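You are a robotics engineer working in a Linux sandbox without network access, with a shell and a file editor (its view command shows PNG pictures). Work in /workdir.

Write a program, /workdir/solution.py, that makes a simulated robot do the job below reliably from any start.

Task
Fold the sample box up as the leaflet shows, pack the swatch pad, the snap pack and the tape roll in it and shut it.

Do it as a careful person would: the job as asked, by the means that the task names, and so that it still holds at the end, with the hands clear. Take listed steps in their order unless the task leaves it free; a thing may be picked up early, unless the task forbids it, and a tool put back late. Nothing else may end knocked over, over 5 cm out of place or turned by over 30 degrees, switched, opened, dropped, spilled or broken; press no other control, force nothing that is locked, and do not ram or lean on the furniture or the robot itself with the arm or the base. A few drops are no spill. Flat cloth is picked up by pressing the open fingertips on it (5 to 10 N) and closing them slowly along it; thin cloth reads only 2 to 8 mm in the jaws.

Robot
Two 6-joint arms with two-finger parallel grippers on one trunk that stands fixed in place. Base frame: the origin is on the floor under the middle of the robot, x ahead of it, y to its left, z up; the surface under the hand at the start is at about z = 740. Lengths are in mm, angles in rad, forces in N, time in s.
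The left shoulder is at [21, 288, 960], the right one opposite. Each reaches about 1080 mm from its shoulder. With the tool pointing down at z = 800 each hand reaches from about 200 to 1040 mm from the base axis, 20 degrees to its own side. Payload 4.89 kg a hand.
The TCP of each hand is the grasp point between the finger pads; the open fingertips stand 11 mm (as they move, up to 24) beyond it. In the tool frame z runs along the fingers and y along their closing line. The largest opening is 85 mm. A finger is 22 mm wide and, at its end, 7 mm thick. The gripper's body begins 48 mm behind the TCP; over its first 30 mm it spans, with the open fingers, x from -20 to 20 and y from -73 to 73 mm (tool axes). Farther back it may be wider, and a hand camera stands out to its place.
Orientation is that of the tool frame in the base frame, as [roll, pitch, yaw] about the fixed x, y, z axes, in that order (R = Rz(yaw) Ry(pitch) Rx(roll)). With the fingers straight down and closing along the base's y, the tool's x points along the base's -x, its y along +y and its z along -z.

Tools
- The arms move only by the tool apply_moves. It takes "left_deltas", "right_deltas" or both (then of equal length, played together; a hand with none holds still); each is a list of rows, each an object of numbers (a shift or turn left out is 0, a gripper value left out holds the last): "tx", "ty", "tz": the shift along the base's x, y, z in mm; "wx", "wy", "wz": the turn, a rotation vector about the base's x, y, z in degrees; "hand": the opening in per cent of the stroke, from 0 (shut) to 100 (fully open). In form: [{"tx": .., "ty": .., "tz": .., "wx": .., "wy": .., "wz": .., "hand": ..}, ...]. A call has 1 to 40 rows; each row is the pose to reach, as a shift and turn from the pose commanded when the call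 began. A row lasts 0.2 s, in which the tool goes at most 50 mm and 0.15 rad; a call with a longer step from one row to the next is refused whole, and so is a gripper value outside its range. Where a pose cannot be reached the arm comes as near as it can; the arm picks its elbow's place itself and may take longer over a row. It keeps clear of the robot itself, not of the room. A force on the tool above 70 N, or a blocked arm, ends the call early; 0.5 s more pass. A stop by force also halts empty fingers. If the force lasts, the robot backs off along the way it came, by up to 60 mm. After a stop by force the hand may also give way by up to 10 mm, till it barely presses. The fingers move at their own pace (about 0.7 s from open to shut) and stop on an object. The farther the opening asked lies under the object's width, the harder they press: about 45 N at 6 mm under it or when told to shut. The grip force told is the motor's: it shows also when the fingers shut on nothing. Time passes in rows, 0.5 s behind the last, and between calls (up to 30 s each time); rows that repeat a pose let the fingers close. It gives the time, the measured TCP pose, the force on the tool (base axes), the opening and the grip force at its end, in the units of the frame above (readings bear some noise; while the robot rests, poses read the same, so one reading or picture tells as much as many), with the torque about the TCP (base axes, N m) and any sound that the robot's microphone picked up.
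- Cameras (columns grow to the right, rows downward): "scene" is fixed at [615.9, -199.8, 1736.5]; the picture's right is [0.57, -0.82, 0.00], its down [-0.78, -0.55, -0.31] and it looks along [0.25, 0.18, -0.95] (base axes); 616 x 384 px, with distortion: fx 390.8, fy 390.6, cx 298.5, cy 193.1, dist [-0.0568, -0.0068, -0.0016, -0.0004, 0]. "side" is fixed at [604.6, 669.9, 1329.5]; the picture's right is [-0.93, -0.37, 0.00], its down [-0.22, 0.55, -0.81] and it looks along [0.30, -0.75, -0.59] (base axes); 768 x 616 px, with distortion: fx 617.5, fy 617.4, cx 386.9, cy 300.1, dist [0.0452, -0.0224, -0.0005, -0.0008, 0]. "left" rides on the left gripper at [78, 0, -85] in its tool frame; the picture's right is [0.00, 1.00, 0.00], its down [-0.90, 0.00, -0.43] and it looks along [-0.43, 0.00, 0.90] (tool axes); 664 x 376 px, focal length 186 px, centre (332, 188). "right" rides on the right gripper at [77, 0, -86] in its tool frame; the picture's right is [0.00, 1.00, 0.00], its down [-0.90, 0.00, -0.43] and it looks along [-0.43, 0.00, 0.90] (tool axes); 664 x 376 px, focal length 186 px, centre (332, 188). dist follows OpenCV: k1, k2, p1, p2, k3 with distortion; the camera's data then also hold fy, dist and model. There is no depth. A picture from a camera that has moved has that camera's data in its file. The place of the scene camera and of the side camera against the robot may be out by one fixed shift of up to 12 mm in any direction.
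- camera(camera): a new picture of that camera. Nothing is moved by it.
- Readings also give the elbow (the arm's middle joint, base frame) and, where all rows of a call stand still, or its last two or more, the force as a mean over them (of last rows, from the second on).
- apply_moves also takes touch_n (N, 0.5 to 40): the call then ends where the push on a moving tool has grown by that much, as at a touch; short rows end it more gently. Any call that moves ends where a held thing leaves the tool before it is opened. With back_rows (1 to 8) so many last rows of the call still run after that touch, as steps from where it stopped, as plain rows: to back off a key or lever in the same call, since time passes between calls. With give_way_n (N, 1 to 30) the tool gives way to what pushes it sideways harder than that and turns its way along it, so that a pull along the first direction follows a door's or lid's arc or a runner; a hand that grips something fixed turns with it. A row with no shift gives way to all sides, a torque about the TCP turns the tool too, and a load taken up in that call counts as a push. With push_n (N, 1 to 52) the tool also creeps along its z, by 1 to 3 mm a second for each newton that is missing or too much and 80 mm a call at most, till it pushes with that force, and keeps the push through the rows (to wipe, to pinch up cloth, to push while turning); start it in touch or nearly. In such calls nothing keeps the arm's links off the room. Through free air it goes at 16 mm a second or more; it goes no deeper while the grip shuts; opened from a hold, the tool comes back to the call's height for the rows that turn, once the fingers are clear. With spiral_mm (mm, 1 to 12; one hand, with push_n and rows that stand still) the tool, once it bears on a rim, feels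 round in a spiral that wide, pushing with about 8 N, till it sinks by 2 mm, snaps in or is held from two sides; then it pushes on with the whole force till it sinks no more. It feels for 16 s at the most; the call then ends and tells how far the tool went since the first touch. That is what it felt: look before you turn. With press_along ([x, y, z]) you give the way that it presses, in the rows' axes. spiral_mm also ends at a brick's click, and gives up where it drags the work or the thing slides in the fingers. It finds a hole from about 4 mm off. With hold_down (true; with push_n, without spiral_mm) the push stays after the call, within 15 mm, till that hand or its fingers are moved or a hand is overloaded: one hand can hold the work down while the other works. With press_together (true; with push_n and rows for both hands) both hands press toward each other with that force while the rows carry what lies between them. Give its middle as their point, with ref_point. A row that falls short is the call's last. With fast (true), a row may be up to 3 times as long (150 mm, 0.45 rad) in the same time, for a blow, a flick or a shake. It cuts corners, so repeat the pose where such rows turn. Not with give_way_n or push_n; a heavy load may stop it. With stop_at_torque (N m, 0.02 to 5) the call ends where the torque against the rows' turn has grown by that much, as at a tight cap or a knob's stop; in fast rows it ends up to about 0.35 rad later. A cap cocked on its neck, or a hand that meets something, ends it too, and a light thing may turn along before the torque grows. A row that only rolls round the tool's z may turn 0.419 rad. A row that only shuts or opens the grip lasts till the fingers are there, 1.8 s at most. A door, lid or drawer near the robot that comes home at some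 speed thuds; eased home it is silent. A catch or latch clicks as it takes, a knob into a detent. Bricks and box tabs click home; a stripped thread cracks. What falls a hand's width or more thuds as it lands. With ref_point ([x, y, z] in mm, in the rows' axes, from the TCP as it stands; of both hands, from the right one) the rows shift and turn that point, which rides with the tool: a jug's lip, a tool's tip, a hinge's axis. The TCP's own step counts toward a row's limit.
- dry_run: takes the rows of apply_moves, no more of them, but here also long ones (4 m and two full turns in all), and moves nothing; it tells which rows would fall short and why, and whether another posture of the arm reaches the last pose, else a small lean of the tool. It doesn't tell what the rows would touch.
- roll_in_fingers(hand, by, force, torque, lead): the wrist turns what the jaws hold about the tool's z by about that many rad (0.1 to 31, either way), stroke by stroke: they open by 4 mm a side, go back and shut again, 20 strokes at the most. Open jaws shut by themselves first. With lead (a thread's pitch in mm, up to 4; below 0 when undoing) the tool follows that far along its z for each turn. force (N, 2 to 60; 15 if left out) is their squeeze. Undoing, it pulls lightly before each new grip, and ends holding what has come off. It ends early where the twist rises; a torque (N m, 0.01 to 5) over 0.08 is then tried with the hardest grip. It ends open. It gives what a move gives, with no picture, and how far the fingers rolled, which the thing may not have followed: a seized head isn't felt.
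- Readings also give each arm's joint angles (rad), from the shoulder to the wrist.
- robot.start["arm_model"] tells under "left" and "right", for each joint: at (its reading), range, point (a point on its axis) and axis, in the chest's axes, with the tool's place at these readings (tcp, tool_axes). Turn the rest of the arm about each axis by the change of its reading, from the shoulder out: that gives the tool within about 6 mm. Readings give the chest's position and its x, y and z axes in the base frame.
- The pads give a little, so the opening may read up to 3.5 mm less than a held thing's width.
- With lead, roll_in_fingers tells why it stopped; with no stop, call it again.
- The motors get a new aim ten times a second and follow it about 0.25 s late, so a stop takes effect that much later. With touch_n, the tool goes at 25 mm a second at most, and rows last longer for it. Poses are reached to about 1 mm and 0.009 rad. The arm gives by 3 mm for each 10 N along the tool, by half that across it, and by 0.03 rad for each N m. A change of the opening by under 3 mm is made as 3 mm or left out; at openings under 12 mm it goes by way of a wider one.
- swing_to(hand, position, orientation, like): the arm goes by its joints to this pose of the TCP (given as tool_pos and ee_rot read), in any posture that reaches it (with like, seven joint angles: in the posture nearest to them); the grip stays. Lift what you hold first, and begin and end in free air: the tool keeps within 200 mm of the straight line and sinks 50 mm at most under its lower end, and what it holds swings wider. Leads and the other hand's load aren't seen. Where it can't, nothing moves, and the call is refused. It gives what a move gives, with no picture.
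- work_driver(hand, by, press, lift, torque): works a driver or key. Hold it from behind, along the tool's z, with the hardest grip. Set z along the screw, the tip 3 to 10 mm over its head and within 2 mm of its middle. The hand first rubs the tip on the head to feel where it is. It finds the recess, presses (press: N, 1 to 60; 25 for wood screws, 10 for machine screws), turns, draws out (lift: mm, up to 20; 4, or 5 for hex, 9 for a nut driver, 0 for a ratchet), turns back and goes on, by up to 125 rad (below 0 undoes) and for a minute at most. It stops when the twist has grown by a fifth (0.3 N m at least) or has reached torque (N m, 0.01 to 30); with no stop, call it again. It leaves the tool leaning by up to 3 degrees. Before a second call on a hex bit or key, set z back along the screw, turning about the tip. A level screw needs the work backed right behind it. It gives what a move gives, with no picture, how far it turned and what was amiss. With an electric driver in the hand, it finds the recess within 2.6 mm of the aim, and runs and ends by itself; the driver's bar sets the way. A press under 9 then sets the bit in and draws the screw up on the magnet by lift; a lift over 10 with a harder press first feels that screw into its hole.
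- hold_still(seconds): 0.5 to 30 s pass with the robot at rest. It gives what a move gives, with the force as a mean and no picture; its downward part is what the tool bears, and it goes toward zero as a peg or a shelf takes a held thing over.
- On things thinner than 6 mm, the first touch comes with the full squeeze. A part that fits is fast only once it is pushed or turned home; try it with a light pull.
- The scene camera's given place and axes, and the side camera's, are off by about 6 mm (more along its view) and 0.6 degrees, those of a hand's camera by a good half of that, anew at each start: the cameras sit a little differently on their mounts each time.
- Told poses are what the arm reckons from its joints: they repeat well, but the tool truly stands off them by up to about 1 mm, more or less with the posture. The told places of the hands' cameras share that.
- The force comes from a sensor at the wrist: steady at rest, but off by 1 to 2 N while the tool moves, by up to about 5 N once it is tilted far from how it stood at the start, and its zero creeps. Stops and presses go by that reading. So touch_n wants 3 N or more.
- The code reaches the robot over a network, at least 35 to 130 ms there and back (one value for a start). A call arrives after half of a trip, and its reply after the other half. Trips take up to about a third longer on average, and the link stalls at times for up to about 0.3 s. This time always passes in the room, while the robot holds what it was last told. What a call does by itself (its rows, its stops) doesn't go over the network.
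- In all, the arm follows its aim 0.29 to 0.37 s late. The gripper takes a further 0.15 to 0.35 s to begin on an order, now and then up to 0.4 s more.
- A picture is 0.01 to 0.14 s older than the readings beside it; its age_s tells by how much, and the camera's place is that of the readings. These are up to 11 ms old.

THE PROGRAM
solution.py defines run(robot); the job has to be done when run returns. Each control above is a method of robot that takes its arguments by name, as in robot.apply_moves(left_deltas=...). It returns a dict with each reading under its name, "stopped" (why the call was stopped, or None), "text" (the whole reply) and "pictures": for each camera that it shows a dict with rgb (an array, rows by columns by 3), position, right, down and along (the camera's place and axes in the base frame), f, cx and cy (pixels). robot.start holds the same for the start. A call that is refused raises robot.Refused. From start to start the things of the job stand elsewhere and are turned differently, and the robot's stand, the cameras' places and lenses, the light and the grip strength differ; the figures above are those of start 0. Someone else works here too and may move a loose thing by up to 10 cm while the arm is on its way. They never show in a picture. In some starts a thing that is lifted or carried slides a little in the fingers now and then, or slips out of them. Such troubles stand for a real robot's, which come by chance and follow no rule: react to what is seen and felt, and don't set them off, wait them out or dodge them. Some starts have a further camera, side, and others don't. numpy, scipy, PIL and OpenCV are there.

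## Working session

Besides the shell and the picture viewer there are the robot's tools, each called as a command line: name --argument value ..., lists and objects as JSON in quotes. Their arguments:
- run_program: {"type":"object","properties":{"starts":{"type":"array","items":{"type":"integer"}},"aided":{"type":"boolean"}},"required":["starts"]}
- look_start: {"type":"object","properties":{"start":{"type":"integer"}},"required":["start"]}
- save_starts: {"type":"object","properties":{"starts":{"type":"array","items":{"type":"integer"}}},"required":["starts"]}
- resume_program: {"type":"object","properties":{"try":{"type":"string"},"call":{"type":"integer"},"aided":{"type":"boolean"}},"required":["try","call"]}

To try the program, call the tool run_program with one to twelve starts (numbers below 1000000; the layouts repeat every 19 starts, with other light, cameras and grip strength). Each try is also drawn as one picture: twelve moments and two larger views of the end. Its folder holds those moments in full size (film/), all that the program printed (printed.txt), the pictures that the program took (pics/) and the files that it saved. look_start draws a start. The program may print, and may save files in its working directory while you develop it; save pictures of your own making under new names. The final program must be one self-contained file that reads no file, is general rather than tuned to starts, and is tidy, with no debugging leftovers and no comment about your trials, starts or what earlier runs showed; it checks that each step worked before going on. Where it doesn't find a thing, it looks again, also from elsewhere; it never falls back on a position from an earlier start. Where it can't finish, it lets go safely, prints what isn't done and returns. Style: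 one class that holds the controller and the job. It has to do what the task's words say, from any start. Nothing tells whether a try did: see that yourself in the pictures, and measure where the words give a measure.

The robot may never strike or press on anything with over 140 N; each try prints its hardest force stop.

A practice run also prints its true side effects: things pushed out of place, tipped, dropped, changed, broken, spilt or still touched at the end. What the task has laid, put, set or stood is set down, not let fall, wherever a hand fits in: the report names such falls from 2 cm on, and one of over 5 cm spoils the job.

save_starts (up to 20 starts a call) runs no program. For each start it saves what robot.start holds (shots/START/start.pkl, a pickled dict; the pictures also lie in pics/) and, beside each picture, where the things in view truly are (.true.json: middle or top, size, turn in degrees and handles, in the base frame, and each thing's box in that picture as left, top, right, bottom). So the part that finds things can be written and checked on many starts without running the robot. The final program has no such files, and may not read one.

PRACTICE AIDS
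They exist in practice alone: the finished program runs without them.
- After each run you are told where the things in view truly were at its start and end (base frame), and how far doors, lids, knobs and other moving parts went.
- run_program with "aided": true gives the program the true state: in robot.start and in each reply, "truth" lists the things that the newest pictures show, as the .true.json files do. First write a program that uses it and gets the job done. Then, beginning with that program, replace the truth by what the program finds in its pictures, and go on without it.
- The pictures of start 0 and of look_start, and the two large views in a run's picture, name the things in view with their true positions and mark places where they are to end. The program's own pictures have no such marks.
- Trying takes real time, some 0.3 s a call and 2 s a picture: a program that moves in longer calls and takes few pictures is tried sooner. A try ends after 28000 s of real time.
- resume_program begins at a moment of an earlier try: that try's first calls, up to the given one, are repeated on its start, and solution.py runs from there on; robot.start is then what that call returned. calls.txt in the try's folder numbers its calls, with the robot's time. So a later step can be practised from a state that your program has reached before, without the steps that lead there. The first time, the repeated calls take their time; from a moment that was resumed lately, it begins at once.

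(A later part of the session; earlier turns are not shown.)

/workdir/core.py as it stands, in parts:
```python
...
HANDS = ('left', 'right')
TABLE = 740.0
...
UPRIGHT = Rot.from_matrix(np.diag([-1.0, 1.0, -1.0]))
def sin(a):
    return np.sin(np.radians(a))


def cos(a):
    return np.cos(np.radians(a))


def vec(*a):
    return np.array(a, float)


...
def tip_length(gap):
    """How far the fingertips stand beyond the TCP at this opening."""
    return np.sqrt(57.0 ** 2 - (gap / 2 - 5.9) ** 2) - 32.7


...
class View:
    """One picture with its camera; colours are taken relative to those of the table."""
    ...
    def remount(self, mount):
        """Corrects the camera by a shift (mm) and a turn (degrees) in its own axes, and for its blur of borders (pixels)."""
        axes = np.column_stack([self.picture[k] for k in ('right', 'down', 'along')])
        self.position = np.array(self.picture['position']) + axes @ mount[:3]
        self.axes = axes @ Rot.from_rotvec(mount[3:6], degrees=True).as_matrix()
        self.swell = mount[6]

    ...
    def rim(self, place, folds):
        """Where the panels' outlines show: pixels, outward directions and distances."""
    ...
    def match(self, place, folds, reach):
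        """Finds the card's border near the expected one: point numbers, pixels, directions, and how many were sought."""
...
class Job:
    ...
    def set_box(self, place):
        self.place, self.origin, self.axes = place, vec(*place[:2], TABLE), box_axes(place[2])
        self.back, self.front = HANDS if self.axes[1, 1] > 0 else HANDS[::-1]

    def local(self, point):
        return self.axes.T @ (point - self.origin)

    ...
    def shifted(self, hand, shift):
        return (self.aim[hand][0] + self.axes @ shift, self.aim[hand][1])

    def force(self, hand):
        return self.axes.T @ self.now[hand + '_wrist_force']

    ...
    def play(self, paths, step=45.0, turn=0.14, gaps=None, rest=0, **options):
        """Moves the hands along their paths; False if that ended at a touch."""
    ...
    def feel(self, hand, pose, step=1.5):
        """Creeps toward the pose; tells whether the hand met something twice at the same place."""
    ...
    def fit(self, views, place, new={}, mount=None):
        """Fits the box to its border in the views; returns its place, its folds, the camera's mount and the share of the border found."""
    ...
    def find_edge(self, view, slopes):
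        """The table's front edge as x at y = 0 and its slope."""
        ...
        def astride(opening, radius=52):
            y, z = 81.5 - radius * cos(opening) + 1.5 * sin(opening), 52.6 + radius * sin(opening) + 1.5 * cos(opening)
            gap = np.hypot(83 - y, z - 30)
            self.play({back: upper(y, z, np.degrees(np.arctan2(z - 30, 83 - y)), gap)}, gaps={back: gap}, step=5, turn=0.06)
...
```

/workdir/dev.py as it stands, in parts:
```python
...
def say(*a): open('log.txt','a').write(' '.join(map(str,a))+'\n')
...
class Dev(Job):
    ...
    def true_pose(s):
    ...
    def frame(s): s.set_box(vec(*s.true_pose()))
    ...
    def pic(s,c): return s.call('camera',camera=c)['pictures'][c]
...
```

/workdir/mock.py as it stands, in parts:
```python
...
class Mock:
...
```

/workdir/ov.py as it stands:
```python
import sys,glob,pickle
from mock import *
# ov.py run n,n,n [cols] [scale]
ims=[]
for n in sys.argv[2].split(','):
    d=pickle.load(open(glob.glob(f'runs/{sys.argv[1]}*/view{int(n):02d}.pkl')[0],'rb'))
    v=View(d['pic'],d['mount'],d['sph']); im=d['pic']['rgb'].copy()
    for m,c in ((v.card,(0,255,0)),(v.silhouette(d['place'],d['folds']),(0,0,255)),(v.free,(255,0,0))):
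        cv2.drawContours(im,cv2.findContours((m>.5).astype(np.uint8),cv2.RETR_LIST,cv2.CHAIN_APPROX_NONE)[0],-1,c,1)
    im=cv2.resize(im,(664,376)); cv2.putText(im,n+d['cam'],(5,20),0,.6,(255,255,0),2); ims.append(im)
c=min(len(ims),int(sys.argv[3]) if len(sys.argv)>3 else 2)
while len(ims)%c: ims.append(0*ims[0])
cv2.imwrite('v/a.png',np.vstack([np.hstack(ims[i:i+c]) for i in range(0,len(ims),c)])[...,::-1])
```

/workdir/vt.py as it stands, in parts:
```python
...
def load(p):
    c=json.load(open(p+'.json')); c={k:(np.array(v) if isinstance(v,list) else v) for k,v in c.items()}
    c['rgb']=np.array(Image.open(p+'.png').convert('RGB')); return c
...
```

run_program --starts '[0,8,9,13]' --aided true

```text
start 0: the program ran to its end; ended at 1145 s after 636 calls; force stops 0; side effects: none; picture: runs/052_start0/film.png
truly, at the start (base frame, mm): sample box middle [781.0, -58.0, 741.0], turned 18.0 degrees; swatch pad middle [1035.0, 188.0, 749.0], turned -120.0 degrees; sample box inside top [780.0, -56.0, 743.0], turned 18.0 degrees; snap pack middle [742.0, -346.0, 749.0], turned -94.0 degrees; tape roll middle [896.0, -335.0, 750.0], turned -147.0 degrees; sample box left lid wing middle [619.0, 113.0, 741.0], turned to 0.0 degrees (shut 90.0, open 0.0); sample box left back ear middle [641.0, 9.0, 741.0], turned to 0.0 degrees (shut 90.0, open 0.0); sample box lid flap middle [686.0, 234.0, 741.0], turned to 0.0 degrees (shut 90.0, open 0.0); sample box lid middle [716.0, 141.0, 741.0], turned to 0.0 degrees (shut 90.0, open 0.0); sample box left front ear middle [707.0, -194.0, 741.0], turned to -0.0 degrees (shut 90.0, open 0.0); sample box back wall middle [748.0, 44.0, 741.0], turned to -0.0 degrees (shut 90.0, open 0.0);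 sample box left side middle [674.0, -92.0, 741.0], turned to 0.0 degrees (shut 90.0, open 0.0); sample box inner wall middle [831.0, -214.0, 741.0], turned to -0.0 degrees (shut 90.0, open 0.0); sample box right lid wing middle [812.0, 176.0, 741.0], turned to 0.0 degrees (shut 90.0, open 0.0); sample box wall top middle [823.0, -187.0, 741.0], turned to -0.0 degrees (shut 90.0, open 0.0); sample box front wall middle [814.0, -160.0, 741.0], turned to -0.0 degrees (shut 90.0, open 0.0)
truly, at the end (base frame, mm): sample box middle [703.0, -78.0, 742.0], turned 3.0 degrees; swatch pad middle [1035.0, 188.0, 749.0], turned -120.0 degrees; sample box inside top [703.0, -76.0, 743.0], turned 3.0 degrees; snap pack middle [742.0, -346.0, 749.0], turned -94.0 degrees; tape roll middle [896.0, -335.0, 750.0], turned -147.0 degrees; sample box lid middle [692.0, 131.0, 741.0], turned to 0.0 degrees (shut 90.0, open 0.0); sample box back wall middle [697.0, 29.0, 742.0], turned to -0.0 degrees (shut 90.0, open 0.0); sample box front wall middle [708.0, -185.0, 742.0], turned to 0.0 degrees (shut 90.0, open 0.0); sample box right lid wing middle [794.0, 139.0, 742.0], turned to 0.0 degrees (shut 90.0, open 0.0); sample box left side middle [591.0, -84.0, 742.0], turned to 0.0 degrees (shut 90.0, open 0.0); sample box left lid wing middle [591.0, 129.0, 742.0], turned to 0.0 degrees (shut 90.0, open 0.0); sample box wall top middle [710.0, -214.0, 742.0], turned to -0.0 degrees (shut 90.0, open 0.0); sample box right side middle [815.0, -73.0, 742.0], turned to 0.0 degrees (shut 90.0, open 0.0); sample box right back ear middle [809.0, 34.0, 742.0], turned to 0.0 degrees (shut 90.0, open 0.0); sample box lid flap middle [687.0, 228.0, 742.0], turned to 0.0 degrees (shut 90.0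, open 0.0); sample box left back ear middle [586.0, 23.0, 742.0], turned to 0.0 degrees (shut 90.0, open 0.0)
truly, parts that move: sample box left lid wing turns from 90 (shut) to 0 (open) degrees: 0 at the start, 0 to 0.1 on the way, 0 at the end; sample box left back ear turns from 90 (shut) to 0 (open) degrees: 0 at the start, 0 to 0 on the way, 0 at the end; sample box lid flap turns from 90 (shut) to 0 (open) degrees: 0 at the start, 0 to 0 on the way, 0 at the end; sample box lid turns from 90 (shut) to 0 (open) degrees: 0 at the start, 0 to 0 on the way, 0 at the end; sample box left front ear turns from 90 (shut) to 0 (open) degrees: -0 at the start, -0 to -0 on the way, 0 at the end; sample box back wall turns from 90 (shut) to 0 (open) degrees: -0 at the start, -0 to -0 on the way, -0 at the end; sample box left side turns from 90 (shut) to 0 (open) degrees: 0 at the start, 0 to 0 on the way, 0 at the end; sample box inner wall turns from 90 (shut) to 0 (open) degrees: -0 at the start, -0 to -0 on the way, -0 at the end
Could not set the blank right: the blank does not slide.
Could not set the blank right: the blank does not slide.
Could not set the blank right: the blank does not slide.

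start 8: the program ran to its end; ended at 1327 s after 615 calls; force stops 0; side effects: none; picture: runs/052_start8/film.png
truly, at the start (base frame, mm): sample box middle [813.0, -160.0, 741.0], turned 43.0 degrees; swatch pad middle [897.0, 142.0, 749.0], turned 29.0 degrees; sample box inside top [812.0, -159.0, 743.0], turned 43.0 degrees; snap pack middle [875.0, -561.0, 749.0], turned -17.0 degrees; tape roll middle [877.0, -400.0, 750.0], turned 39.0 degrees; sample box lid flap middle [602.0, 63.0, 741.0], turned to 0.0 degrees (shut 90.0, open 0.0); sample box lid middle [669.0, -8.0, 741.0], turned to -0.0 degrees (shut 90.0, open 0.0); sample box right lid wing middle [741.0, 64.0, 741.0], turned to 0.0 degrees (shut 90.0, open 0.0); sample box left lid wing middle [593.0, -76.0, 741.0], turned to 0.0 degrees (shut 90.0, open 0.0); sample box back wall middle [739.0, -82.0, 741.0], turned to -0.0 degrees (shut 90.0, open 0.0); sample box right back ear middle [821.0, -5.0, 741.0], turned to 0.0 degrees (shut 90.0, open 0.0); sample box left back ear middle [659.0, -160.0, 741.0], turned to 0.0 degrees (shut 90.0, open 0.0); sample box left side middle [732.0, -237.0, 741.0], turned to 0.0 degrees (shut 90.0, open 0.0)
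truly, at the end (base frame, mm): sample box middle [731.0, -75.0, 741.0], turned 3.0 degrees; swatch pad middle [699.0, -89.0, 752.0], turned 93.0 degrees; sample box inside top [731.0, -73.0, 743.0], turned 3.0 degrees; snap pack middle [764.0, -107.0, 752.0], turned -87.0 degrees; tape roll middle [760.0, -35.0, 753.0], turned -49.0 degrees; sample box wall top middle [735.0, -153.0, 793.0], turned to 90.4 degrees (shut 90.0, open 0.0); sample box front wall middle [735.0, -157.0, 767.0], turned to 89.4 degrees (shut 90.0, open 0.0); sample box right front ear middle [792.0, -150.0, 767.0], turned to 89.6 degrees (shut 90.0, open 0.0); sample box inner wall middle [735.0, -149.0, 767.0], turned to 88.8 degrees (shut 90.0, open 0.0); sample box lid flap middle [734.0, -145.0, 771.0], turned to 87.0 degrees (shut 90.0, open 0.0); sample box left front ear middle [677.0, -156.0, 767.0], turned to 89.6 degrees (shut 90.0, open 0.0); sample box lid middle [730.0, -68.0, 792.0], turned to 92.7 degrees (shut 90.0, open 0.0); sample box right lid wing middle [812.0, -67.0, 772.0], turned to 91.1 degrees (shut 90.0, open 0.0); sample box right side middle [818.0, -70.0, 767.0], turned to 89.3 degrees (shut 90.0, open 0.0); sample box back wall middle [727.0, 8.0, 767.0], turned to 87.5 degrees (shut 90.0, open 0.0); sample box right back ear middle [785.0, 7.0, 767.0], turned to 89.4 degrees (shut 90.0, open 0.0)
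truly, parts that move: sample box lid flap turns from 90 (shut) to 0 (open) degrees: 0 at the start, 0 to 106.2 on the way, 87 at the end; sample box lid turns from 90 (shut) to 0 (open) degrees: -0 at the start, -0.8 to 92.7 on the way, 92.7 at the end; sample box right lid wing turns from 90 (shut) to 0 (open) degrees: 0 at the start, 0 to 154.1 on the way, 91.1 at the end; sample box left lid wing turns from 90 (shut) to 0 (open) degrees: 0 at the start, 0 to 150.4 on the way, 89 at the end; sample box back wall turns from 90 (shut) to 0 (open) degrees: -0 at the start, -0.2 to 90.7 on the way, 87.5 at the end; sample box right back ear turns from 90 (shut) to 0 (open) degrees: 0 at the start, -8 to 160 on the way, 89.4 at the end; sample box left back ear turns from 90 (shut) to 0 (open) degrees: 0 at the start, -7.5 to 161.1 on the way, 89.4 at the end; sample box left side turns from 90 (shut) to 0 (open) degrees: 0 at the start, 0 to 138.2 on the way, 89.3 at the end
Could not set the blank right: the blank does not slide.
The box is folded, packed and shut.

start 9: the program ran to its end; ended at 1484 s after 684 calls; force stops 0; side effects: none; picture: runs/052_start9/film.png
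truly, at the start (base frame, mm): sample box middle [814.0, -17.0, 741.0], turned 155.0 degrees; swatch pad middle [862.0, 277.0, 749.0], turned -110.0 degrees; sample box inside top [813.0, -18.0, 743.0], turned 155.0 degrees; snap pack middle [707.0, -554.0, 749.0], turned -120.0 degrees; tape roll middle [768.0, -432.0, 750.0], turned -3.0 degrees; sample box right front ear middle [757.0, 128.0, 741.0], turned to -0.0 degrees (shut 90.0, open 0.0); sample box right side middle [712.0, 30.0, 741.0], turned to 0.0 degrees (shut 90.0, open 0.0); sample box front wall middle [859.0, 81.0, 741.0], turned to -0.0 degrees (shut 90.0, open 0.0); sample box wall top middle [871.0, 107.0, 741.0], turned to -0.0 degrees (shut 90.0, open 0.0); sample box inner wall middle [882.0, 133.0, 741.0], turned to -0.0 degrees (shut 90.0, open 0.0); sample box lid flap middle [687.0, -296.0, 741.0], turned to 0.0 degrees (shut 90.0, open 0.0); sample box right back ear middle [668.0, -67.0, 741.0], turned to 0.0 degrees (shut 90.0, open 0.0); sample box lid middle [727.0, -207.0, 741.0], turned to 0.0 degrees (shut 90.0, open 0.0); sample box right lid wing middle [633.0, -168.0, 741.0], turned to 0.0 degrees (shut 90.0, open 0.0); sample box left lid wing middle [818.0, -252.0, 741.0], turned to 0.0 degrees (shut 90.0, open 0.0); sample box back wall middle [769.0, -114.0, 741.0], turned to -0.0 degrees (shut 90.0, open 0.0)
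truly, at the end (base frame, mm): sample box middle [673.0, 78.0, 741.0], turned 175.0 degrees; swatch pad middle [640.0, 93.0, 752.0], turned -94.0 degrees; sample box inside top [673.0, 76.0, 743.0], turned 175.0 degrees; snap pack middle [706.0, 101.0, 752.0], turned -95.0 degrees; tape roll middle [699.0, 38.0, 753.0], turned 82.0 degrees; sample box wall top middle [680.0, 156.0, 793.0], turned to 90.3 degrees (shut 90.0, open 0.0); sample box front wall middle [680.0, 159.0, 767.0], turned to 89.4 degrees (shut 90.0, open 0.0); sample box left front ear middle [737.0, 151.0, 767.0], turned to 89.6 degrees (shut 90.0, open 0.0); sample box inner wall middle [680.0, 152.0, 767.0], turned to 89.0 degrees (shut 90.0, open 0.0); sample box lid flap middle [679.0, 148.0, 771.0], turned to 87.1 degrees (shut 90.0, open 0.0); sample box right front ear middle [623.0, 161.0, 767.0], turned to 89.6 degrees (shut 90.0, open 0.0); sample box lid middle [673.0, 71.0, 792.0], turned to 92.6 degrees (shut 90.0, open 0.0); sample box left lid wing middle [754.0, 66.0, 773.0], turned to 90.8 degrees (shut 90.0, open 0.0); sample box left side middle [760.0, 70.0, 767.0], turned to 89.3 degrees (shut 90.0, open 0.0); sample box back wall middle [666.0, -5.0, 767.0], turned to 87.5 degrees (shut 90.0, open 0.0); sample box left back ear middle [724.0, -6.0, 767.0], turned to 89.4 degrees (shut 90.0, open 0.0)
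truly, parts that move: sample box right front ear turns from 90 (shut) to 0 (open) degrees: -0 at the start, -7.2 to 143.5 on the way, 89.6 at the end; sample box right side turns from 90 (shut) to 0 (open) degrees: 0 at the start, 0 to 138.1 on the way, 89.3 at the end; sample box front wall turns from 90 (shut) to 0 (open) degrees: -0 at the start, -0 to 90.8 on the way, 89.4 at the end; sample box wall top turns from 90 (shut) to 0 (open) degrees: -0 at the start, -0 to 110.1 on the way, 90.3 at the end; sample box inner wall turns from 90 (shut) to 0 (open) degrees: -0 at the start, -0.9 to 106.8 on the way, 89 at the end; sample box lid flap turns from 90 (shut) to 0 (open) degrees: 0 at the start, 0 to 105.5 on the way, 87.1 at the end; sample box right back ear turns from 90 (shut) to 0 (open) degrees: 0 at the start, -7.2 to 160.6 on the way, 89.4 at the end; sample box lid turns from 90 (shut) to 0 (open) degrees: 0 at the start, -0.9 to 92.6 on the way, 92.6 at the end
Could not set the blank right: the blank does not slide.
Could not pack the swatch pad: it slipped out of the hand.
The box is folded, packed and shut.

start 13: the program ran to its end; ended at 1192 s after 521 calls; force stops 0; side effects: none; picture: runs/052_start13/film.png
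truly, at the start (base frame, mm): sample box middle [754.0, 22.0, 741.0], turned 12.0 degrees; swatch pad middle [685.0, 431.0, 749.0], turned -133.0 degrees; sample box inside top [753.0, 23.0, 743.0], turned 12.0 degrees; snap pack middle [670.0, -221.0, 749.0], turned 141.0 degrees; tape roll middle [747.0, -333.0, 750.0], turned -158.0 degrees; sample box left front ear middle [666.0, -106.0, 741.0], turned to -0.0 degrees (shut 90.0, open 0.0); sample box left side middle [644.0, -1.0, 741.0], turned to 0.0 degrees (shut 90.0, open 0.0); sample box lid flap middle [692.0, 322.0, 741.0], turned to 0.0 degrees (shut 90.0, open 0.0); sample box left lid wing middle [611.0, 209.0, 741.0], turned to 0.0 degrees (shut 90.0, open 0.0); sample box lid middle [712.0, 227.0, 741.0], turned to 0.0 degrees (shut 90.0, open 0.0); sample box inner wall middle [787.0, -140.0, 741.0], turned to -0.0 degrees (shut 90.0, open 0.0); sample box wall top middle [781.0, -112.0, 741.0], turned to -0.0 degrees (shut 90.0, open 0.0); sample box front wall middle [775.0, -84.0, 741.0], turned to -0.0 degrees (shut 90.0, open 0.0); sample box right lid wing middle [811.0, 250.0, 741.0], turned to 0.0 degrees (shut 90.0, open 0.0); sample box left back ear middle [623.0, 104.0, 741.0], turned to 0.0 degrees (shut 90.0, open 0.0); sample box back wall middle [732.0, 127.0, 741.0], turned to -0.0 degrees (shut 90.0, open 0.0)
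truly, at the end (base frame, mm): sample box middle [659.0, -87.0, 741.0], turned 3.0 degrees; swatch pad middle [623.0, -102.0, 752.0], turned -83.0 degrees; sample box inside top [659.0, -85.0, 743.0], turned 3.0 degrees; snap pack middle [692.0, -111.0, 752.0], turned 94.0 degrees; tape roll middle [687.0, -48.0, 753.0], turned 116.0 degrees; sample box lid flap middle [662.0, -155.0, 813.0], turned to 89.7 degrees (shut 90.0, open 0.0); sample box wall top middle [663.0, -165.0, 792.0], turned to 92.5 degrees (shut 90.0, open 0.0); sample box front wall middle [663.0, -169.0, 767.0], turned to 89.4 degrees (shut 90.0, open 0.0); sample box right front ear middle [720.0, -162.0, 767.0], turned to 89.6 degrees (shut 90.0, open 0.0); sample box inner wall middle [663.0, -162.0, 767.0], turned to 86.7 degrees (shut 90.0, open 0.0); sample box left front ear middle [606.0, -168.0, 767.0], turned to 89.6 degrees (shut 90.0, open 0.0); sample box lid middle [658.0, -76.0, 813.0], turned to 78.5 degrees (shut 90.0, open 0.0); sample box right lid wing middle [740.0, -80.0, 795.0], turned to 90.8 degrees (shut 90.0, open 0.0); sample box right side middle [745.0, -82.0, 767.0], turned to 89.4 degrees (shut 90.0, open 0.0); sample box left lid wing middle [577.0, -89.0, 795.0], turned to 89.7 degrees (shut 90.0, open 0.0); sample box left side middle [572.0, -92.0, 767.0], turned to 89.4 degrees (shut 90.0, open 0.0)
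truly, parts that move: sample box left front ear turns from 90 (shut) to 0 (open) degrees: -0 at the start, -10.2 to 145.2 on the way, 89.6 at the end; sample box left side turns from 90 (shut) to 0 (open) degrees: 0 at the start, 0 to 139.5 on the way, 89.4 at the end; sample box lid flap turns from 90 (shut) to 0 (open) degrees: 0 at the start, 0 to 104.5 on the way, 89.7 at the end; sample box left lid wing turns from 90 (shut) to 0 (open) degrees: 0 at the start, 0 to 151.2 on the way, 89.7 at the end; sample box lid turns from 90 (shut) to 0 (open) degrees: 0 at the start, -0.6 to 78.5 on the way, 78.5 at the end; sample box inner wall turns from 90 (shut) to 0 (open) degrees: -0 at the start, -0.9 to 109.2 on the way, 86.7 at the end; sample box wall top turns from 90 (shut) to 0 (open) degrees: -0 at the start, -0 to 110.7 on the way, 92.5 at the end; sample box front wall turns from 90 (shut) to 0 (open) degrees: -0 at the start, -0 to 90.8 on the way, 89.4 at the end
The box is folded, packed and shut.
```

```bash
cd /workdir; ./L 4
```

```text
=== 052_start0
dd67 fit v14 err [-27.3   2.1  -7.3] share 0.15 of 126 []
d87 fit v17 err [-26.9   1.9  -7.2] share 0.15 of 127 []
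d107 fit v20 err [-18.9   2.7  -5.2] share 0.18 of 127 []
ddd!! step 0 from 0 at 164 Halt('the blank does not slide') [('set_up', 672), ('square_up', 663)]
ANG 
ddddddd!! step 0 from 166 at 330 Halt('the blank does not slide') [('set_up', 672), ('square_up', 663)]
ANG 
dddddd!! step 0 from 332 at 482 Halt('the blank does not slide') [('set_up', 672), ('square_up', 663)]
ANG 
dddddd!! step 0 from 484 at 634 Halt('the blank does not slide') [('set_up', 672), ('square_up', 663)]
ANG 
end 636 1144.6
ANG 
=== 052_start13
7 v2 snap pack at [670.0, -221.0, 749.0] err [-4.8  0.7] -1
(park snap pack 10 [ 665. -220.]->[ 668. -426.]) dddddd#0@0  #1@167 Ls83~84 #2@193 Rs82~83 255 fit v36 err [ 0.3 -0.2 -0. ] share 0.74 of 141 [85 84 86 86]
#3@220 Lfe86,Rfe84~86~86 #4@255 WT58~62 #5@272 FW35~35 #6@285 ~90 #7@312 Lbe96,Rbe94~96~96 347 fit v43 err [-1.4  2.5 -0.1] share 0.95 of 133 [91 90 89 89 89 90 90 96 96]
365 fit v44 err [-0.7  2.3  0. ] share 0.95 of 138 [91 90 89 89 89 90 90 96 96 91]
#8@339 Rw91~91 374 fit v45 err [-0.2  2.6  0.2] share 0.93 of 101 [91 90 89 89 89 90 90 96 96 91]
392 fit v46 err [-0.5  2.7  0. ] share 0.87 of 101 [91 90 89 89 89 90 90 96 96 92 92]
#9@365 Lw90~92 401 fit v47 err [-0.2  2.4  0.1] share 0.91 of 106 [91 90 89 89 89 90 90 96 96 92 92]
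#10@392 Flap55~57 #11@419 BW36~36 #12@441  #13@459  #14@475  519 fit v58 err [-0.6  0.8  0. ] share 0.63 of 243 [90 90 89 89 89 90 90 96 96 89 89 89 88 90]
   ('wing', 1) 525.0 2203.0
#15@491 Flap90,Lbe89,Lid78,BW86,Rbe89~90 end 521 1192.2
ANG Lfe=90 Ls=89 IW=87 WT=92 Lw=90 FW=89 Flap=90 Lbe=89 Lid=78 Rfe=90 BW=86 Rs=89 Rw=91 Rbe=89
=== 052_start8
7 v2 swatch pad at [897.0, 142.0, 749.0] err [-5.7  3.5] 1
(park swatch pad 10 [891. 145.]->[908. 278.]) d64 fit v13 err [ 0.8 -3.1  0. ] share 0.96 of 116 []
d84 fit v16 err [ 0.7 -2.8  0.1] share 0.96 of 144 []
d104 fit v19 err [ 1.3 -2.8  0. ] share 0.97 of 149 []
d124 fit v22 err [ 1.  -2.9  0.1] share 0.97 of 148 []
d144 fit v25 err [ 0.8 -2.9 -0. ] share 0.97 of 151 []
d164 fit v28 err [ 0.9 -2.7  0.1] share 0.98 of 151 []
d!! step 0 from 0 at 181 Halt('the blank does not slide') [('set_up', 672), ('square_up', 663)]
ANG 
d230 fit v41 err [ 0.4 -3.2  0.1] share 0.95 of 111 []
d250 fit v44 err [ 0.6 -2.7 -0. ] share 0.94 of 126 []
#0@183  261 fit v46 err [ 0.6 -2.9  0. ] share 0.93 of 80 []
279 fit v47 err [ 0.5 -2.9  0.2] share 0.88 of 115 [84]
#1@253 Ls82~84 288 fit v48 err [ 0.6 -2.9  0.1] share 0.92 of 145 [84]
306 fit v49 err [ 0.3 -2.9  0.1] share 0.91 of 133 [84 83]
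#2@279 Rs82~83 315 fit v50 err [ 0.7 -2.9 -0. ] share 0.91 of 122 [84 83]
328 fit v51 err [ 0.2 -2.4  0. ] share 0.83 of 128 [85 83 86]
#3@306 Rfe84,Lfe86~86~86 #4@341 WT57~61 371 fit v54 err [ 0.1 -0.3 -0.1] share 0.65 of 158 [85 83 86 86 61 33]
#5@358 FW34~33 #6@371 ~90 #7@394 Lbe96,Rbe95~96~96 429 fit v59 err [-2.2  1.1 -0.1] share 0.95 of 131 [91 90 89 89 89 90 90 96 96]
#8@421 Rw92~93 #9@447 Lw90~92 #10@474 Flap56~58 #11@501 BW36~36 #12@523  552 v70 snap pack at [972.0, -578.0, 749.0] err [-10.4   0.2] 0
555 v71 snap pack at [972.0, -578.0, 749.0] err [-9.  -0.3] 0
#13@541  #14@568  #15@584 Lbe89,Flap87,Rbe89,BW88,Lid93~89 end 615 1327.0
ANG Lbe=89 Ls=89 Flap=87 Lw=89 Rbe=89 Rw=91 Rs=89 BW=88 Lid=93 Rfe=90 FW=89 WT=90 IW=89 Lfe=90
=== 052_start9
(park swatch pad 10 [862. 278.]->[780. 374.]) dd85 fit v16 err [-9.1  0.5  2.2] share 0.21 of 141 []
ddddd!! step 0 from 0 at 182 Halt('the blank does not slide') [('set_up', 672), ('square_up', 663)]
ANG 
dddd#0@184  #1@294 Rs82~82 (peels 2) #2@320 Ls82~83 #3@355 Rfe85,Lfe85~86~86 #4@390 WT57~59 #5@407 FW34~34 #6@420 ~90 #7@444 Rbe96,Lbe92~96~96 (peels 2) #8@471 Lw92~93 #9@505 Rw92~94 #10@532 Flap55~59 #11@559 Rw89,BW35~37 !! step 12 from 581 at 590 Halt('it slipped out of the hand') [('pack', 940), ('set_down', 97), ('set_down', 924), ('travel_to_any', 436), ('travel', 430), ('play', 387)]
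ANG Flap=54 Rw=89 Lw=92 IW=89 WT=90 FW=89 Rfe=90 Lfe=90 Rs=89 Ls=89 BW=35 Rbe=96 Lbe=92
#12@598  #13@614  #14@633  #15@653 Flap87,Lid93,BW88,Rbe89,Lbe89~89 end 684 1483.8
ANG Flap=87 Lid=93 Rw=89 Lw=91 IW=89 WT=90 FW=89 Rfe=90 Lfe=90 Rs=89 Ls=89 BW=88 Rbe=89 Lbe=89
```

```bash
cd /workdir; ./FL 5 17 052_start0; ./FL 52 67 052_start0; ./FL 132 147 052_start0
```

```text
5 L[26 300 143]F[0 0 0]g85 box(-8,-2,-0.8)
6 R[9 -23 76]F[0 -1 0] box(-9,-2,-0.8)
7 R[10 -23 15]F[0 -1 0] box(-8,-2,-0.9)
8 R[11 -23 6]F[0 -2 0] box(-8,-2,-0.9) STOP touch
9 R[10 -23 6]F[0 -2 0] box(-8,-2,-0.9) STOP touch
10 L[10 171 76]F[0 1 -1] box(-8,-2,-0.7)
11 L[10 171 15]F[0 0 0] box(-8,-2,-0.7)
12 L[10 171 5]F[1 0 0] box(-8,-2,-0.7) STOP touch
13 L[10 171 5]F[0 0 1] box(-8,-2,-0.7) STOP touch
14 L[10 171 5]F[-4 1 8] R[10 -23 6]F[-1 -2 6] box(-8,-2,-0.7)
15 hold r[10 -23 6]F[-1 -2 6] box(-8,-2,-0.7)
16 camescene box(-8,-2,-0.7)
17 L[-19 164 5]F[3 1 8] R[-80 -22 6]F[3 -2 7] box(-59,-6,-8.2)
52 R[11 -21 76]F[0 -2 0] box(-1,2,-0.1)
53 R[10 -22 15]F[-1 -1 0] box(-1,2,-0.1)
54 R[11 -22 6]F[0 -1 0] box(-1,2,-0.1) STOP touch
55 R[11 -22 6]F[0 -1 1] box(-1,2,-0.1) STOP touch
56 L[10 173 76]F[0 0 0] box(-1,2,-0.1)
57 L[11 173 14]F[0 0 0] box(-1,2,-0.1)
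58 L[11 173 5]F[0 0 1] box(-1,2,-0.1) STOP touch
59 L[11 173 5]F[0 0 1] box(-1,2,-0.1) STOP touch
60 L[11 173 5]F[-1 1 8] R[11 -22 5]F[-2 -2 7] box(-1,2,-0.1)
61 hold r[11 -22 5]F[-1 -2 7] box(-1,2,-0.1)
62 camescene box(-1,2,-0.1)
63 L[6 176 5]F[1 -2 7] R[-27 -16 6]F[5 -2 7] box(-11,5,-2.0)
64 L[5 177 133]F[0 0 0] R[-29 -15 133]F[0 -1 -1] box(-12,5,-2.0)
65 R[24 -200 130]F[0 -1 -1] box(24,3,8.3)
66 hold box(24,3,8.3)
67 cameright box(24,3,8.3)
132 R[10 -21 76]F[1 -1 -1]
133 R[10 -21 15]F[0 0 -1]
134 R[11 -21 6]F[1 -1 0] STOP touch
135 R[11 -21 6]F[1 -1 0] STOP touch
136 L[10 173 75]F[0 0 0]
137 L[10 173 15]F[0 0 0]
138 L[10 173 5]F[0 0 1] STOP touch
139 L[10 173 5]F[1 0 1] STOP touch
140 L[10 173 5]F[-3 0 8] R[11 -21 5]F[-1 -2 7]
141 hold r[11 -21 5]F[-1 -2 7]
142 camescene
143 L[10 173 5]F[-4 2 9] R[-13 -21 5]F[4 -2 7]
144 L[11 174 133]F[0 0 0] R[-16 -20 133]F[0 -1 -2]
145 R[25 -200 130]F[1 -1 -1] box(22,3,7.5)
146 hold box(22,3,7.5)
147 cameright box(22,3,7.5)
```

```bash
cd /workdir && sed -n 494,516p runs/052_start13/full.txt | cut -c1-150; sed -n 597,609p runs/052_start8/full.txt | cut -c1-150; ./FL 296 309 052_start13
```

```text
494 hold
495 cameright
496 R[0 -72 78]F[-1 0 0]
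497 R[0 -72 67]F[-2 1 0]
498 R[0 -72 59]F[-1 0 0] STOP touch
499 R[1 -73 58]F[-7 -1 26]
500 L[-1 331 92]F[0 1 3] r[1 -73 58]F[-8 0 28]
501 L[0 330 85]F[0 1 3] r[1 -73 58]F[-8 0 28]
502 L[0 85 118]F[0 2 2] r[1 -73 58]F[-7 0 28] Lid=5 BW=87
503 L[0 71 65]F[1 3 6]g75 r[1 -73 58]F[-7 -1 28] BW=91 Lid=25
504 L[0 66 60]F[-1 4 3]g72 r[1 -73 58]F[-7 -1 28] Lid=38
505 L[-1 63 57]F[0 3 3]g69 r[1 -73 58]F[-7 0 28] Lid=49
506 R[0 -72 70]F[-1 1 0]
507 R[0 -123 78]F[-1 2 0]
508 L[0 59 51]F[0 2 2]g66 box(1,-3,-0.1) Lid=64
509 R[0 -99 98]F[-1 0 0] box(1,-3,-0.1) Flap=58
510 R[0 -74 73]F[-1 -2 1] Flap=102 BW=87 Lid=72
511 R[0 -77 60]F[-1 -2 1] Flap=100 Lid=76
512 L[0 58 49]F[-2 4 4]g63 Lbe=93
513 l[1 58 49]F[-1 2 4]g63 R[0 -46 108]F[-1 0 0] Flap=91
514 R[0 -46 96]F[0 1 3] Lid=78 Lbe=89 WT=92 Rbe=89 IW=87 STOP touch
515 L[1 118 108]F[0 1 0]g62
516 L[26 301 137]F[0 0 -1]g62
597 L[-1 66 62]F[1 2 2]g71 r[0 -73 58]F[-4 -2 26] Lid=40
598 L[-1 63 57]F[-2 3 2]g68 r[0 -73 58]F[-4 -1 26] Lid=51
599 R[-1 -73 69]F[1 -1 -2]
600 R[0 -123 78]F[1 -1 -2]
601 L[0 59 52]F[0 1 3]g66 box(1,-3,-0.3) Lid=64
602 R[0 -99 97]F[0 -2 -1] box(1,-3,-0.3) Flap=59
603 R[0 -74 72]F[1 -4 0] Flap=105 BW=87 Lid=73
604 R[0 -78 60]F[1 -3 0] Flap=102 Lid=78
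605 L[0 58 49]F[1 3 4]g64 Rbe=93 Lbe=93
606 l[0 58 48]F[1 1 4]g64 R[-1 -46 107]F[0 -2 -1] Flap=93
607 R[1 -51 57]F[1 -1 0] Flap=87 Lid=92 Rbe=89 Lbe=89
608 L[0 117 107]F[0 1 1]g63
609 L[25 300 136]F[0 1 0]g63
296 R[0 -68 39]F[-1 -4 3]g33 box(0,-2,0.2) WT=98 IW=20 Lfe=94 Rs=90
297 R[0 -68 9]F[0 -5 6]g34/4N box(0,-2,0.2) IW=51 Rfe=92
298 R[0 -76 8]F[-1 2 3]g19/16N box(0,-2,0.1) IW=90 WT=78 Lfe=90 Rfe=90
299 hold r[0 -77 8]F[0 0 4]g17/13N box(0,-2,0.1) IW=95 WT=75
300 R[0 -68 7]F[-2 -3 2]g33 box(0,-2,0.1) IW=77 WT=74 Lfe=91 Rfe=91 Rs=88 Ls=88
301 R[0 -80 7]F[-1 -8 2]g9/17N box(0,-2,0.1) IW=109 WT=71
302 hold r[0 -80 7]F[-1 -7 2]g9/18N box(0,-2,0.2) IW=108 WT=73
303 R[0 -81 8]F[-1 0 0]g30 box(0,-2,0.1) IW=102 WT=77
304 R[0 -78 67]F[0 0 0]g30 box(0,-2,0.1)
305 R[0 -78 66]F[0 1 -1] box(0,-2,0.1)
306 R[-1 -78 55]F[0 1 0] box(0,-2,0.1) WT=81 IW=98 STOP touch [heard: click, click]
307 R[0 -78 54]F[-7 1 27] box(0,-2,0.1) WT=90 IW=89
308 R[-1 -78 111]F[-1 1 0] box(0,-2,0.1)
309 L[-2 43 61]F[0 1 1] box(-1,-2,-0.0)
```

```bash
cd /workdir && cat > solution.py <<'E'
import sys; sys.path.insert(0,'/workdir')
from dev import *
def run(robot):
    d=Dev(robot); d.quiet=True; d.frame()
    d.play({h:d.shifted(h,Z*15) for h in HANDS})
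    def trial(move,press=4.5,step=10,lean=15,gap=0,spin=0):
        d.pic('scene'); d.frame(); goal=d.place+move
        turn = Rot.from_rotvec(-Y * np.radians(lean)) * Rot.from_rotvec(Z*np.radians(spin))* UPRIGHT
        def at(hand, share, h):
            x, y, yaw = d.place + (goal - d.place) * share
            reach = 175 if hand == d.back else -20
            return (vec(x - reach * sin(yaw), y + reach * cos(yaw), TABLE + h) - turn.apply(vec(11, 0, tip_length(gap))), turn)
        depth={}
        d.play({h:at(h,0,14) for h in HANDS},gaps={h:gap for h in HANDS},rest=3); f0={h:d.force(h) for h in HANDS}
        for hand in HANDS:
            d.feel(hand, at(hand, 0, -5)); depth[hand] = d.aim[hand][0][2] - at(hand, 0, 0)[0][2] - press
        d.play({h: at(h, 0, depth[h]) for h in HANDS}, step=2)
        d.play({h: at(h, 1, depth[h]) for h in HANDS}, step=step, rest=2); f=[(d.force(h)-f0[h]).round(1) for h in HANDS]
        d.play({h: at(h, 1, 14) for h in HANDS}); d.pic('scene')
        return vec(*d.true_pose())-d.place,*f
    for kw in [{},dict(press=9),dict(press=15),dict(step=3),dict(press=9,step=3),dict(press=9,step=40),dict(press=9,lean=0),dict(press=9,lean=0,gap=40),dict(press=2)]:
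        say(kw,*trial(vec(40,0,0),**kw),'|',*trial(vec(-40,0,0),**kw))
    say('y',*trial(vec(0,40,0),press=9),'|',*trial(vec(0,-30,0),press=9))
E
```

```text
(no output)
```

resume_program --try "052_start0" --call 139 --aided true

```text
start 0: the program ran to its end; ended at 556 s after 201 calls; force stops 0; side effects: none; picture: runs/053_start0/film.png
truly, at the start (base frame, mm): sample box middle [781.0, -58.0, 741.0], turned 18.0 degrees; swatch pad middle [1035.0, 188.0, 749.0], turned -120.0 degrees; sample box inside top [780.0, -56.0, 743.0], turned 18.0 degrees; snap pack middle [742.0, -346.0, 749.0], turned -94.0 degrees; tape roll middle [896.0, -335.0, 750.0], turned -147.0 degrees; sample box left lid wing middle [619.0, 113.0, 741.0], turned to 0.0 degrees (shut 90.0, open 0.0); sample box left back ear middle [641.0, 9.0, 741.0], turned to 0.0 degrees (shut 90.0, open 0.0); sample box lid flap middle [686.0, 234.0, 741.0], turned to 0.0 degrees (shut 90.0, open 0.0); sample box lid middle [716.0, 141.0, 741.0], turned to 0.0 degrees (shut 90.0, open 0.0); sample box left front ear middle [707.0, -194.0, 741.0], turned to -0.0 degrees (shut 90.0, open 0.0); sample box back wall middle [748.0, 44.0, 741.0], turned to -0.0 degrees (shut 90.0, open 0.0); sample box left side middle [674.0, -92.0, 741.0], turned to 0.0 degrees (shut 90.0, open 0.0); sample box inner wall middle [831.0, -214.0, 741.0], turned to -0.0 degrees (shut 90.0, open 0.0); sample box right lid wing middle [812.0, 176.0, 741.0], turned to 0.0 degrees (shut 90.0, open 0.0); sample box wall top middle [823.0, -187.0, 741.0], turned to -0.0 degrees (shut 90.0, open 0.0); sample box front wall middle [814.0, -160.0, 741.0], turned to -0.0 degrees (shut 90.0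, open 0.0)
truly, at the end (base frame, mm): sample box middle [761.0, -68.0, 742.0], turned 13.0 degrees; swatch pad middle [1035.0, 188.0, 749.0], turned -120.0 degrees; sample box inside top [761.0, -66.0, 743.0], turned 13.0 degrees; snap pack middle [742.0, -346.0, 749.0], turned -94.0 degrees; tape roll middle [896.0, -335.0, 750.0], turned -147.0 degrees; sample box lid middle [716.0, 136.0, 741.0], turned to 0.0 degrees (shut 90.0, open 0.0); sample box back wall middle [738.0, 37.0, 741.0], turned to -0.0 degrees (shut 90.0, open 0.0); sample box front wall middle [785.0, -172.0, 742.0], turned to 0.0 degrees (shut 90.0, open 0.0); sample box right lid wing middle [814.0, 162.0, 742.0], turned to 0.1 degrees (shut 90.0, open 0.0); sample box wall top middle [791.0, -201.0, 742.0], turned to -0.0 degrees (shut 90.0, open 0.0); sample box left lid wing middle [616.0, 117.0, 742.0], turned to 0.2 degrees (shut 90.0, open 0.0); sample box right side middle [871.0, -43.0, 742.0], turned to 0.1 degrees (shut 90.0, open 0.0); sample box left side middle [652.0, -92.0, 742.0], turned to 0.1 degrees (shut 90.0, open 0.0); sample box right back ear middle [847.0, 61.0, 742.0], turned to 0.1 degrees (shut 90.0, open 0.0); sample box left back ear middle [629.0, 12.0, 742.0], turned to 0.1 degrees (shut 90.0, open 0.0); sample box lid flap middle [694.0, 232.0, 742.0], turned to 0.1 degrees (shut 90.0, open 0.0)
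truly, parts that move: sample box left lid wing turns from 90 (shut) to 0 (open) degrees: 0 at the start, 0 to 0.2 on the way, 0.2 at the end; sample box left back ear turns from 90 (shut) to 0 (open) degrees: 0 at the start, 0 to 0.1 on the way, 0.1 at the end; sample box lid flap turns from 90 (shut) to 0 (open) degrees: 0 at the start, 0 to 0.1 on the way, 0.1 at the end; sample box lid turns from 90 (shut) to 0 (open) degrees: 0 at the start, 0 to 0 on the way, 0 at the end; sample box left front ear turns from 90 (shut) to 0 (open) degrees: -0 at the start, -0 to -0 on the way, 0 at the end; sample box back wall turns from 90 (shut) to 0 (open) degrees: -0 at the start, -0 to -0 on the way, -0 at the end; sample box left side turns from 90 (shut) to 0 (open) degrees: 0 at the start, 0 to 0.1 on the way, 0.1 at the end; sample box inner wall turns from 90 (shut) to 0 (open) degrees: -0 at the start, -0 to -0 on the way, -0 at the end
```

```bash
cd /workdir && ./L
```

```text
=== 053_start0
{} [37.1 -0.  -0. ] [-3.5  0.8  8.6] [-3.6  1.2  9.8] | [-34.    0.2   0.6] [ 3.4 -0.7  8.9] [2.5 0.  8.1]
{'press': 9} [38.8  0.2  0.3] [-6.4  1.  16.3] [-7.4  0.5 17.2] | [-34.    0.5   0.5] [ 6.8 -1.2 16.2] [ 4.  -1.2 15.4]
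{'press': 15} [38.  -0.8  0.1] [-9.6  3.3 26.4] [-11.   -0.1  27.8] | [-32.4   0.2   0.6] [ 9.8 -1.3 25.2] [10.2 -2.6 25.2]
{'step': 3} [38.4  0.1  0.1] [-3.2  0.6  7.6] [-2.4  0.8  9.2] | [-33.9   0.    0.2] [ 3.1 -0.2  6.2] [ 2.3 -1.4  8.7]
{'press': 9, 'step': 3} [39.5 -0.3  0.2] [-6.3  1.9 17.5] [-7.5  0.3 16.8] | [-33.7   0.5   0.2] [ 5.9 -0.7 14.9] [ 6.1 -1.7 16.2]
{'press': 9, 'step': 40} [37.9 -0.  -0.1] [-7.1  2.8 16.4] [-6.6  0.5 16.6] | [-32.8   0.3   0.4] [ 4.2 -1.1 15.2] [ 6.1 -1.2 14.4]
{'press': 9, 'lean': 0} [37.4 -0.3 -0. ] [-6.7  1.1 17.4] [-6.8  0.9 16.3] | [-32.7   0.4   0.5] [ 5.9 -1.3 14.6] [ 4.  -1.5 15.1]
{'press': 9, 'lean': 0, 'gap': 40} [37.6 -0.3  0.1] [-6.7  2.  16.6] [-6.   1.3 15.8] | [-35.   -0.2   0.2] [ 5.7 -1.3 14.8] [ 4.9 -1.5 15. ]
{'press': 2} [34.2  0.1 -0.2] [-2.2  0.3  4.4] [-2.7  1.   3.9] | [-32.3   0.6   0.7] [1.2 0.3 3.2] [ 2.2 -0.1  3.9]
y [ 2.4 33.4  0.3] [-2.3 -6.6 14.9] [-1.8 -4.3 16.8] | [  1.5 -25.2  -0.1] [ 1.6  5.1 16.5] [ 0.5  5.  15.4]
```

```bash
cd /workdir && python3 ov.py 052_start0 1,12,25,26; python3 - <<'E'
import sys,glob,pickle
from mock import *
j=Job(Mock(0))
for n in (1,11,12,14,15,17,18,20,21,26,27):
    d=pickle.load(open(f'runs/052_start0/view{n:02d}.pkl','rb')); v=View(d['pic'],d['mount'],d['sph']); j.set_box(d['true'])
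    try: print(n,d['cam'],d['true'],np.round(j.find_edge(v,np.arange(-.25,.25,.004)),3).tolist())
    except Halt: pass
E
```

```text
1 scene [781. -58.  18.] [606.0, -0.006]
12 right [733.  -78.3  10.5] [599.0, 0.002]
14 right [721.5 -77.    8.6] [595.0, -0.01]
15 right [721.5 -77.    8.6] [596.0, -0.006]
17 right [721.9 -76.9   8.6] [600.0, 0.006]
18 right [721.9 -76.9   8.6] [598.0, -0.002]
20 right [719.8 -76.6   8.2] [594.0, -0.014]
21 right [719.8 -76.6   8.2] [595.0, -0.01]
26 right [719.  -77.    7.9] [602.0, 0.006]
27 right [719.  -77.    7.9] [597.0, -0.002]
```

View /workdir/v/a.png

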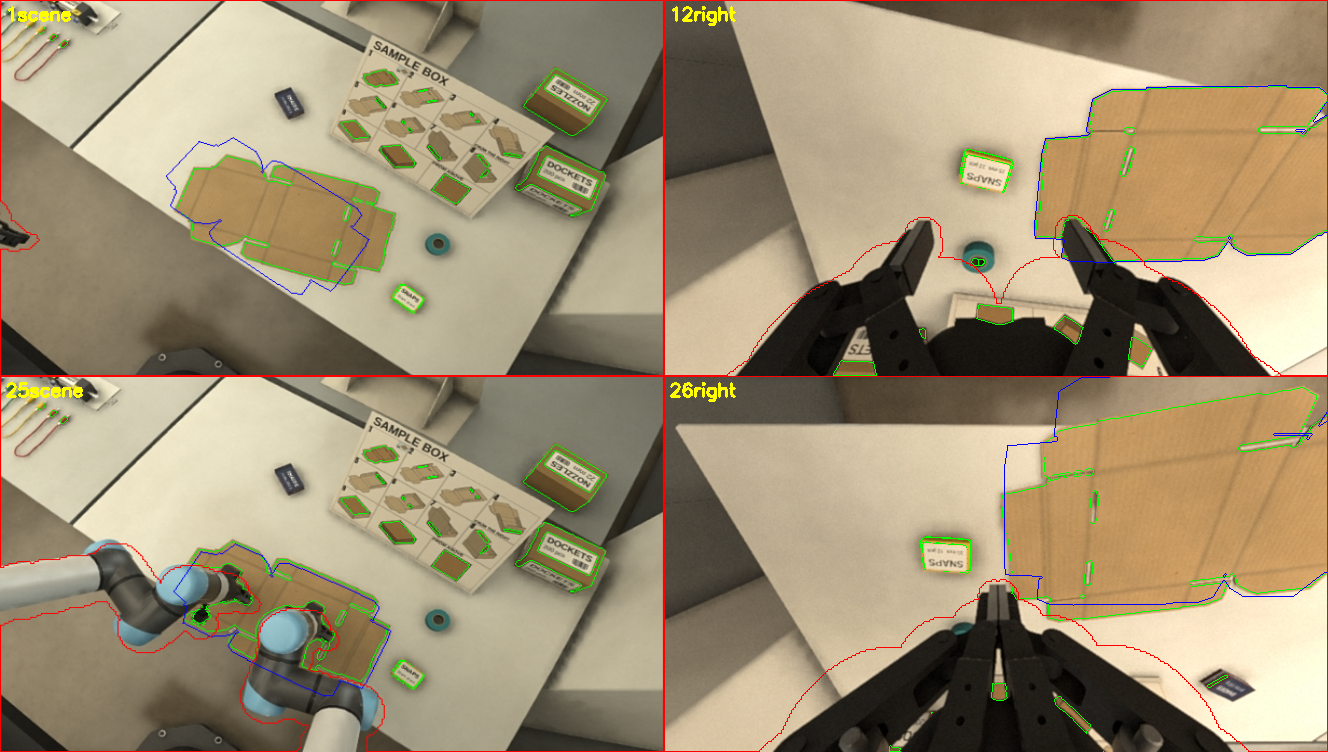

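```bash
cd /workdir
cat > t8.py <<'E'
import sys,glob,pickle
from mock import *
from scipy.optimize import least_squares
run,cam=sys.argv[1:3]
D=[pickle.load(open(f,'rb')) for f in sorted(glob.glob(f'runs/{run}/view*.pkl'))]
j=Job(Mock(5))
ds=[d for d in D if d['cam']==cam and d['true'] is not None and 'back wall' not in d['folds']]
k=[i for i,d in enumerate(ds) if d['mount'].any()][0]
ds=ds[k-4:k]+ds[k:][::3][:8]
V=[View(d['pic'],np.zeros(7),d['sph']) for d in ds]
j.folds={}
p,_,m,sh=j.fit(V[:4],ds[0]['true']+1,mount=np.zeros(7)); print(cam,p-ds[0]['true'],m.round(2).tolist(),round(sh,2))
for v in V: v.remount(m)
M=[v.match(d['true'],d['folds'],4) for v,d in zip(V,ds)]
def res(x):
    for v in V: v.remount(x)
    return np.concatenate([((v.rim(d['true'],d['folds'])[0][f]-p)*n).sum(1) for v,d,(f,p,n,_) in zip(V,ds,M)])
m2=least_squares(res,m,loss='cauchy',f_scale=.7).x; print(m2.round(2).tolist())
for v,d in zip(V,ds):
    j.set_box(d['true']); print('  ',j.local(v.position).round(),end=' ')
    for mm in (m,m2):
        v.remount(mm); j.folds=d['folds']; p,f,_,sh=j.fit([v],d['true']+1); print(p-d['true'],round(sh,2),np.sqrt(np.mean(np.clip(j.debug[1],-1,1)**2)).round(2),end=' | ')
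    print()
E
python3 t8.py 052_start8 right; python3 t8.py 052_start13 left
```

```text
right [ 0.9 -1.8 -0. ] [-1.1, -3.78, 8.23, -0.36, -0.19, 0.15, 0.73] 0.94
[-0.42, -4.57, 6.62, -0.51, -0.16, 0.17, 1.26]
   [-30. 109. 252.] [ 1.  -1.7 -0.1] 0.97 0.33 | [ 1.8 -1.  -0. ] 0.93 0.45 | 
   [-64.  71. 208.] [ 0.9 -1.6 -0. ] 0.99 0.23 | [-0.5 -0.9 -0.1] 0.97 0.34 | 
   [-32.  30. 192.] [ 0.8 -1.4 -0. ] 0.95 0.3 | [ 0.3 -2.2 -0. ] 0.95 0.45 | 
   [ -56. -199.  233.] [ 1.1 -2.8  0. ] 0.98 0.37 | [ 0.1 -1.2  0. ] 0.91 0.48 | 
   [ -55. -201.  232.] [ 0.8 -3.1  0. ] 0.96 0.39 | [-0.1 -1.6  0. ] 0.93 0.47 | 
   [-129. -253.  232.] [ 0.8 -2.8  0.1] 0.86 0.3 | [ 0.3 -0.5  0.2] 0.84 0.37 | 
   [ -87. -195.  232.] [ 1.  -2.9  0.1] 0.96 0.34 | [ 0.4 -1.3  0.1] 0.94 0.37 | 
   [-129. -253.  233.] [ 0.5 -3.   0. ] 0.81 0.38 | [ 0.2 -0.8  0. ] 0.8 0.36 | 
   [-31. 109. 252.] [ 0.4 -1.8 -0. ] 0.96 0.3 | [ 1.4 -1.3 -0. ] 0.92 0.38 | 
   [ -56. -200.  233.] [ 0.7 -2.9  0.1] 0.92 0.38 | [ 0.1 -1.2  0.1] 0.89 0.49 | 
   [ -60. -205.  232.] [ 0.8 -2.8 -0. ] 0.94 0.35 | [ 0.2 -1.1 -0. ] 0.9 0.44 | 
   [ -51. -205.  232.] [ 0.5 -3.1  0.3] 0.91 0.26 | [ 0.  -1.6  0.3] 0.9 0.34 | 
left [-0.5  1.2 -0.1] [0.88, -3.61, 0.07, -0.31, -0.32, -0.33, 0.48] 0.96
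[0.17, -4.0, -0.83, -0.53, -0.34, -0.37, 0.95]
   [-40. 105. 257.] [-0.5  0.6 -0.1] 0.99 0.3 | [-1.1  0.2 -0. ] 0.97 0.41 | 
   [-80.  68. 213.] [-0.3  1.  -0. ] 0.97 0.27 | [-0.1  0.1  0. ] 0.98 0.29 | 
   [-47.  23. 198.] [-0.3 -0.   0. ] 0.96 0.33 | [ 0.7  0.4 -0. ] 0.98 0.44 | 
   [-61. 196. 237.] [-0.5  1.5 -0. ] 0.98 0.26 | [-0.   0.4 -0. ] 0.95 0.37 | 
   [-56. 201. 239.] [-0.6  1.6 -0. ] 0.91 0.45 | [-0.1  0.6 -0.1] 0.86 0.48 | 
   [-56. 401. 239.] [-1.4  2.5 -0.1] 0.95 0.32 | [-1.1  0.8 -0.1] 0.96 0.35 | 
   [-55. 404. 237.] [-0.4  2.7  0. ] 0.69 0.44 | [0.3 1.  0.1] 0.68 0.46 | 
   [-57. 303. 238.] [-0.3  1.9 -0. ] 0.92 0.45 | [0.2 0.4 0. ] 0.9 0.49 | 
```

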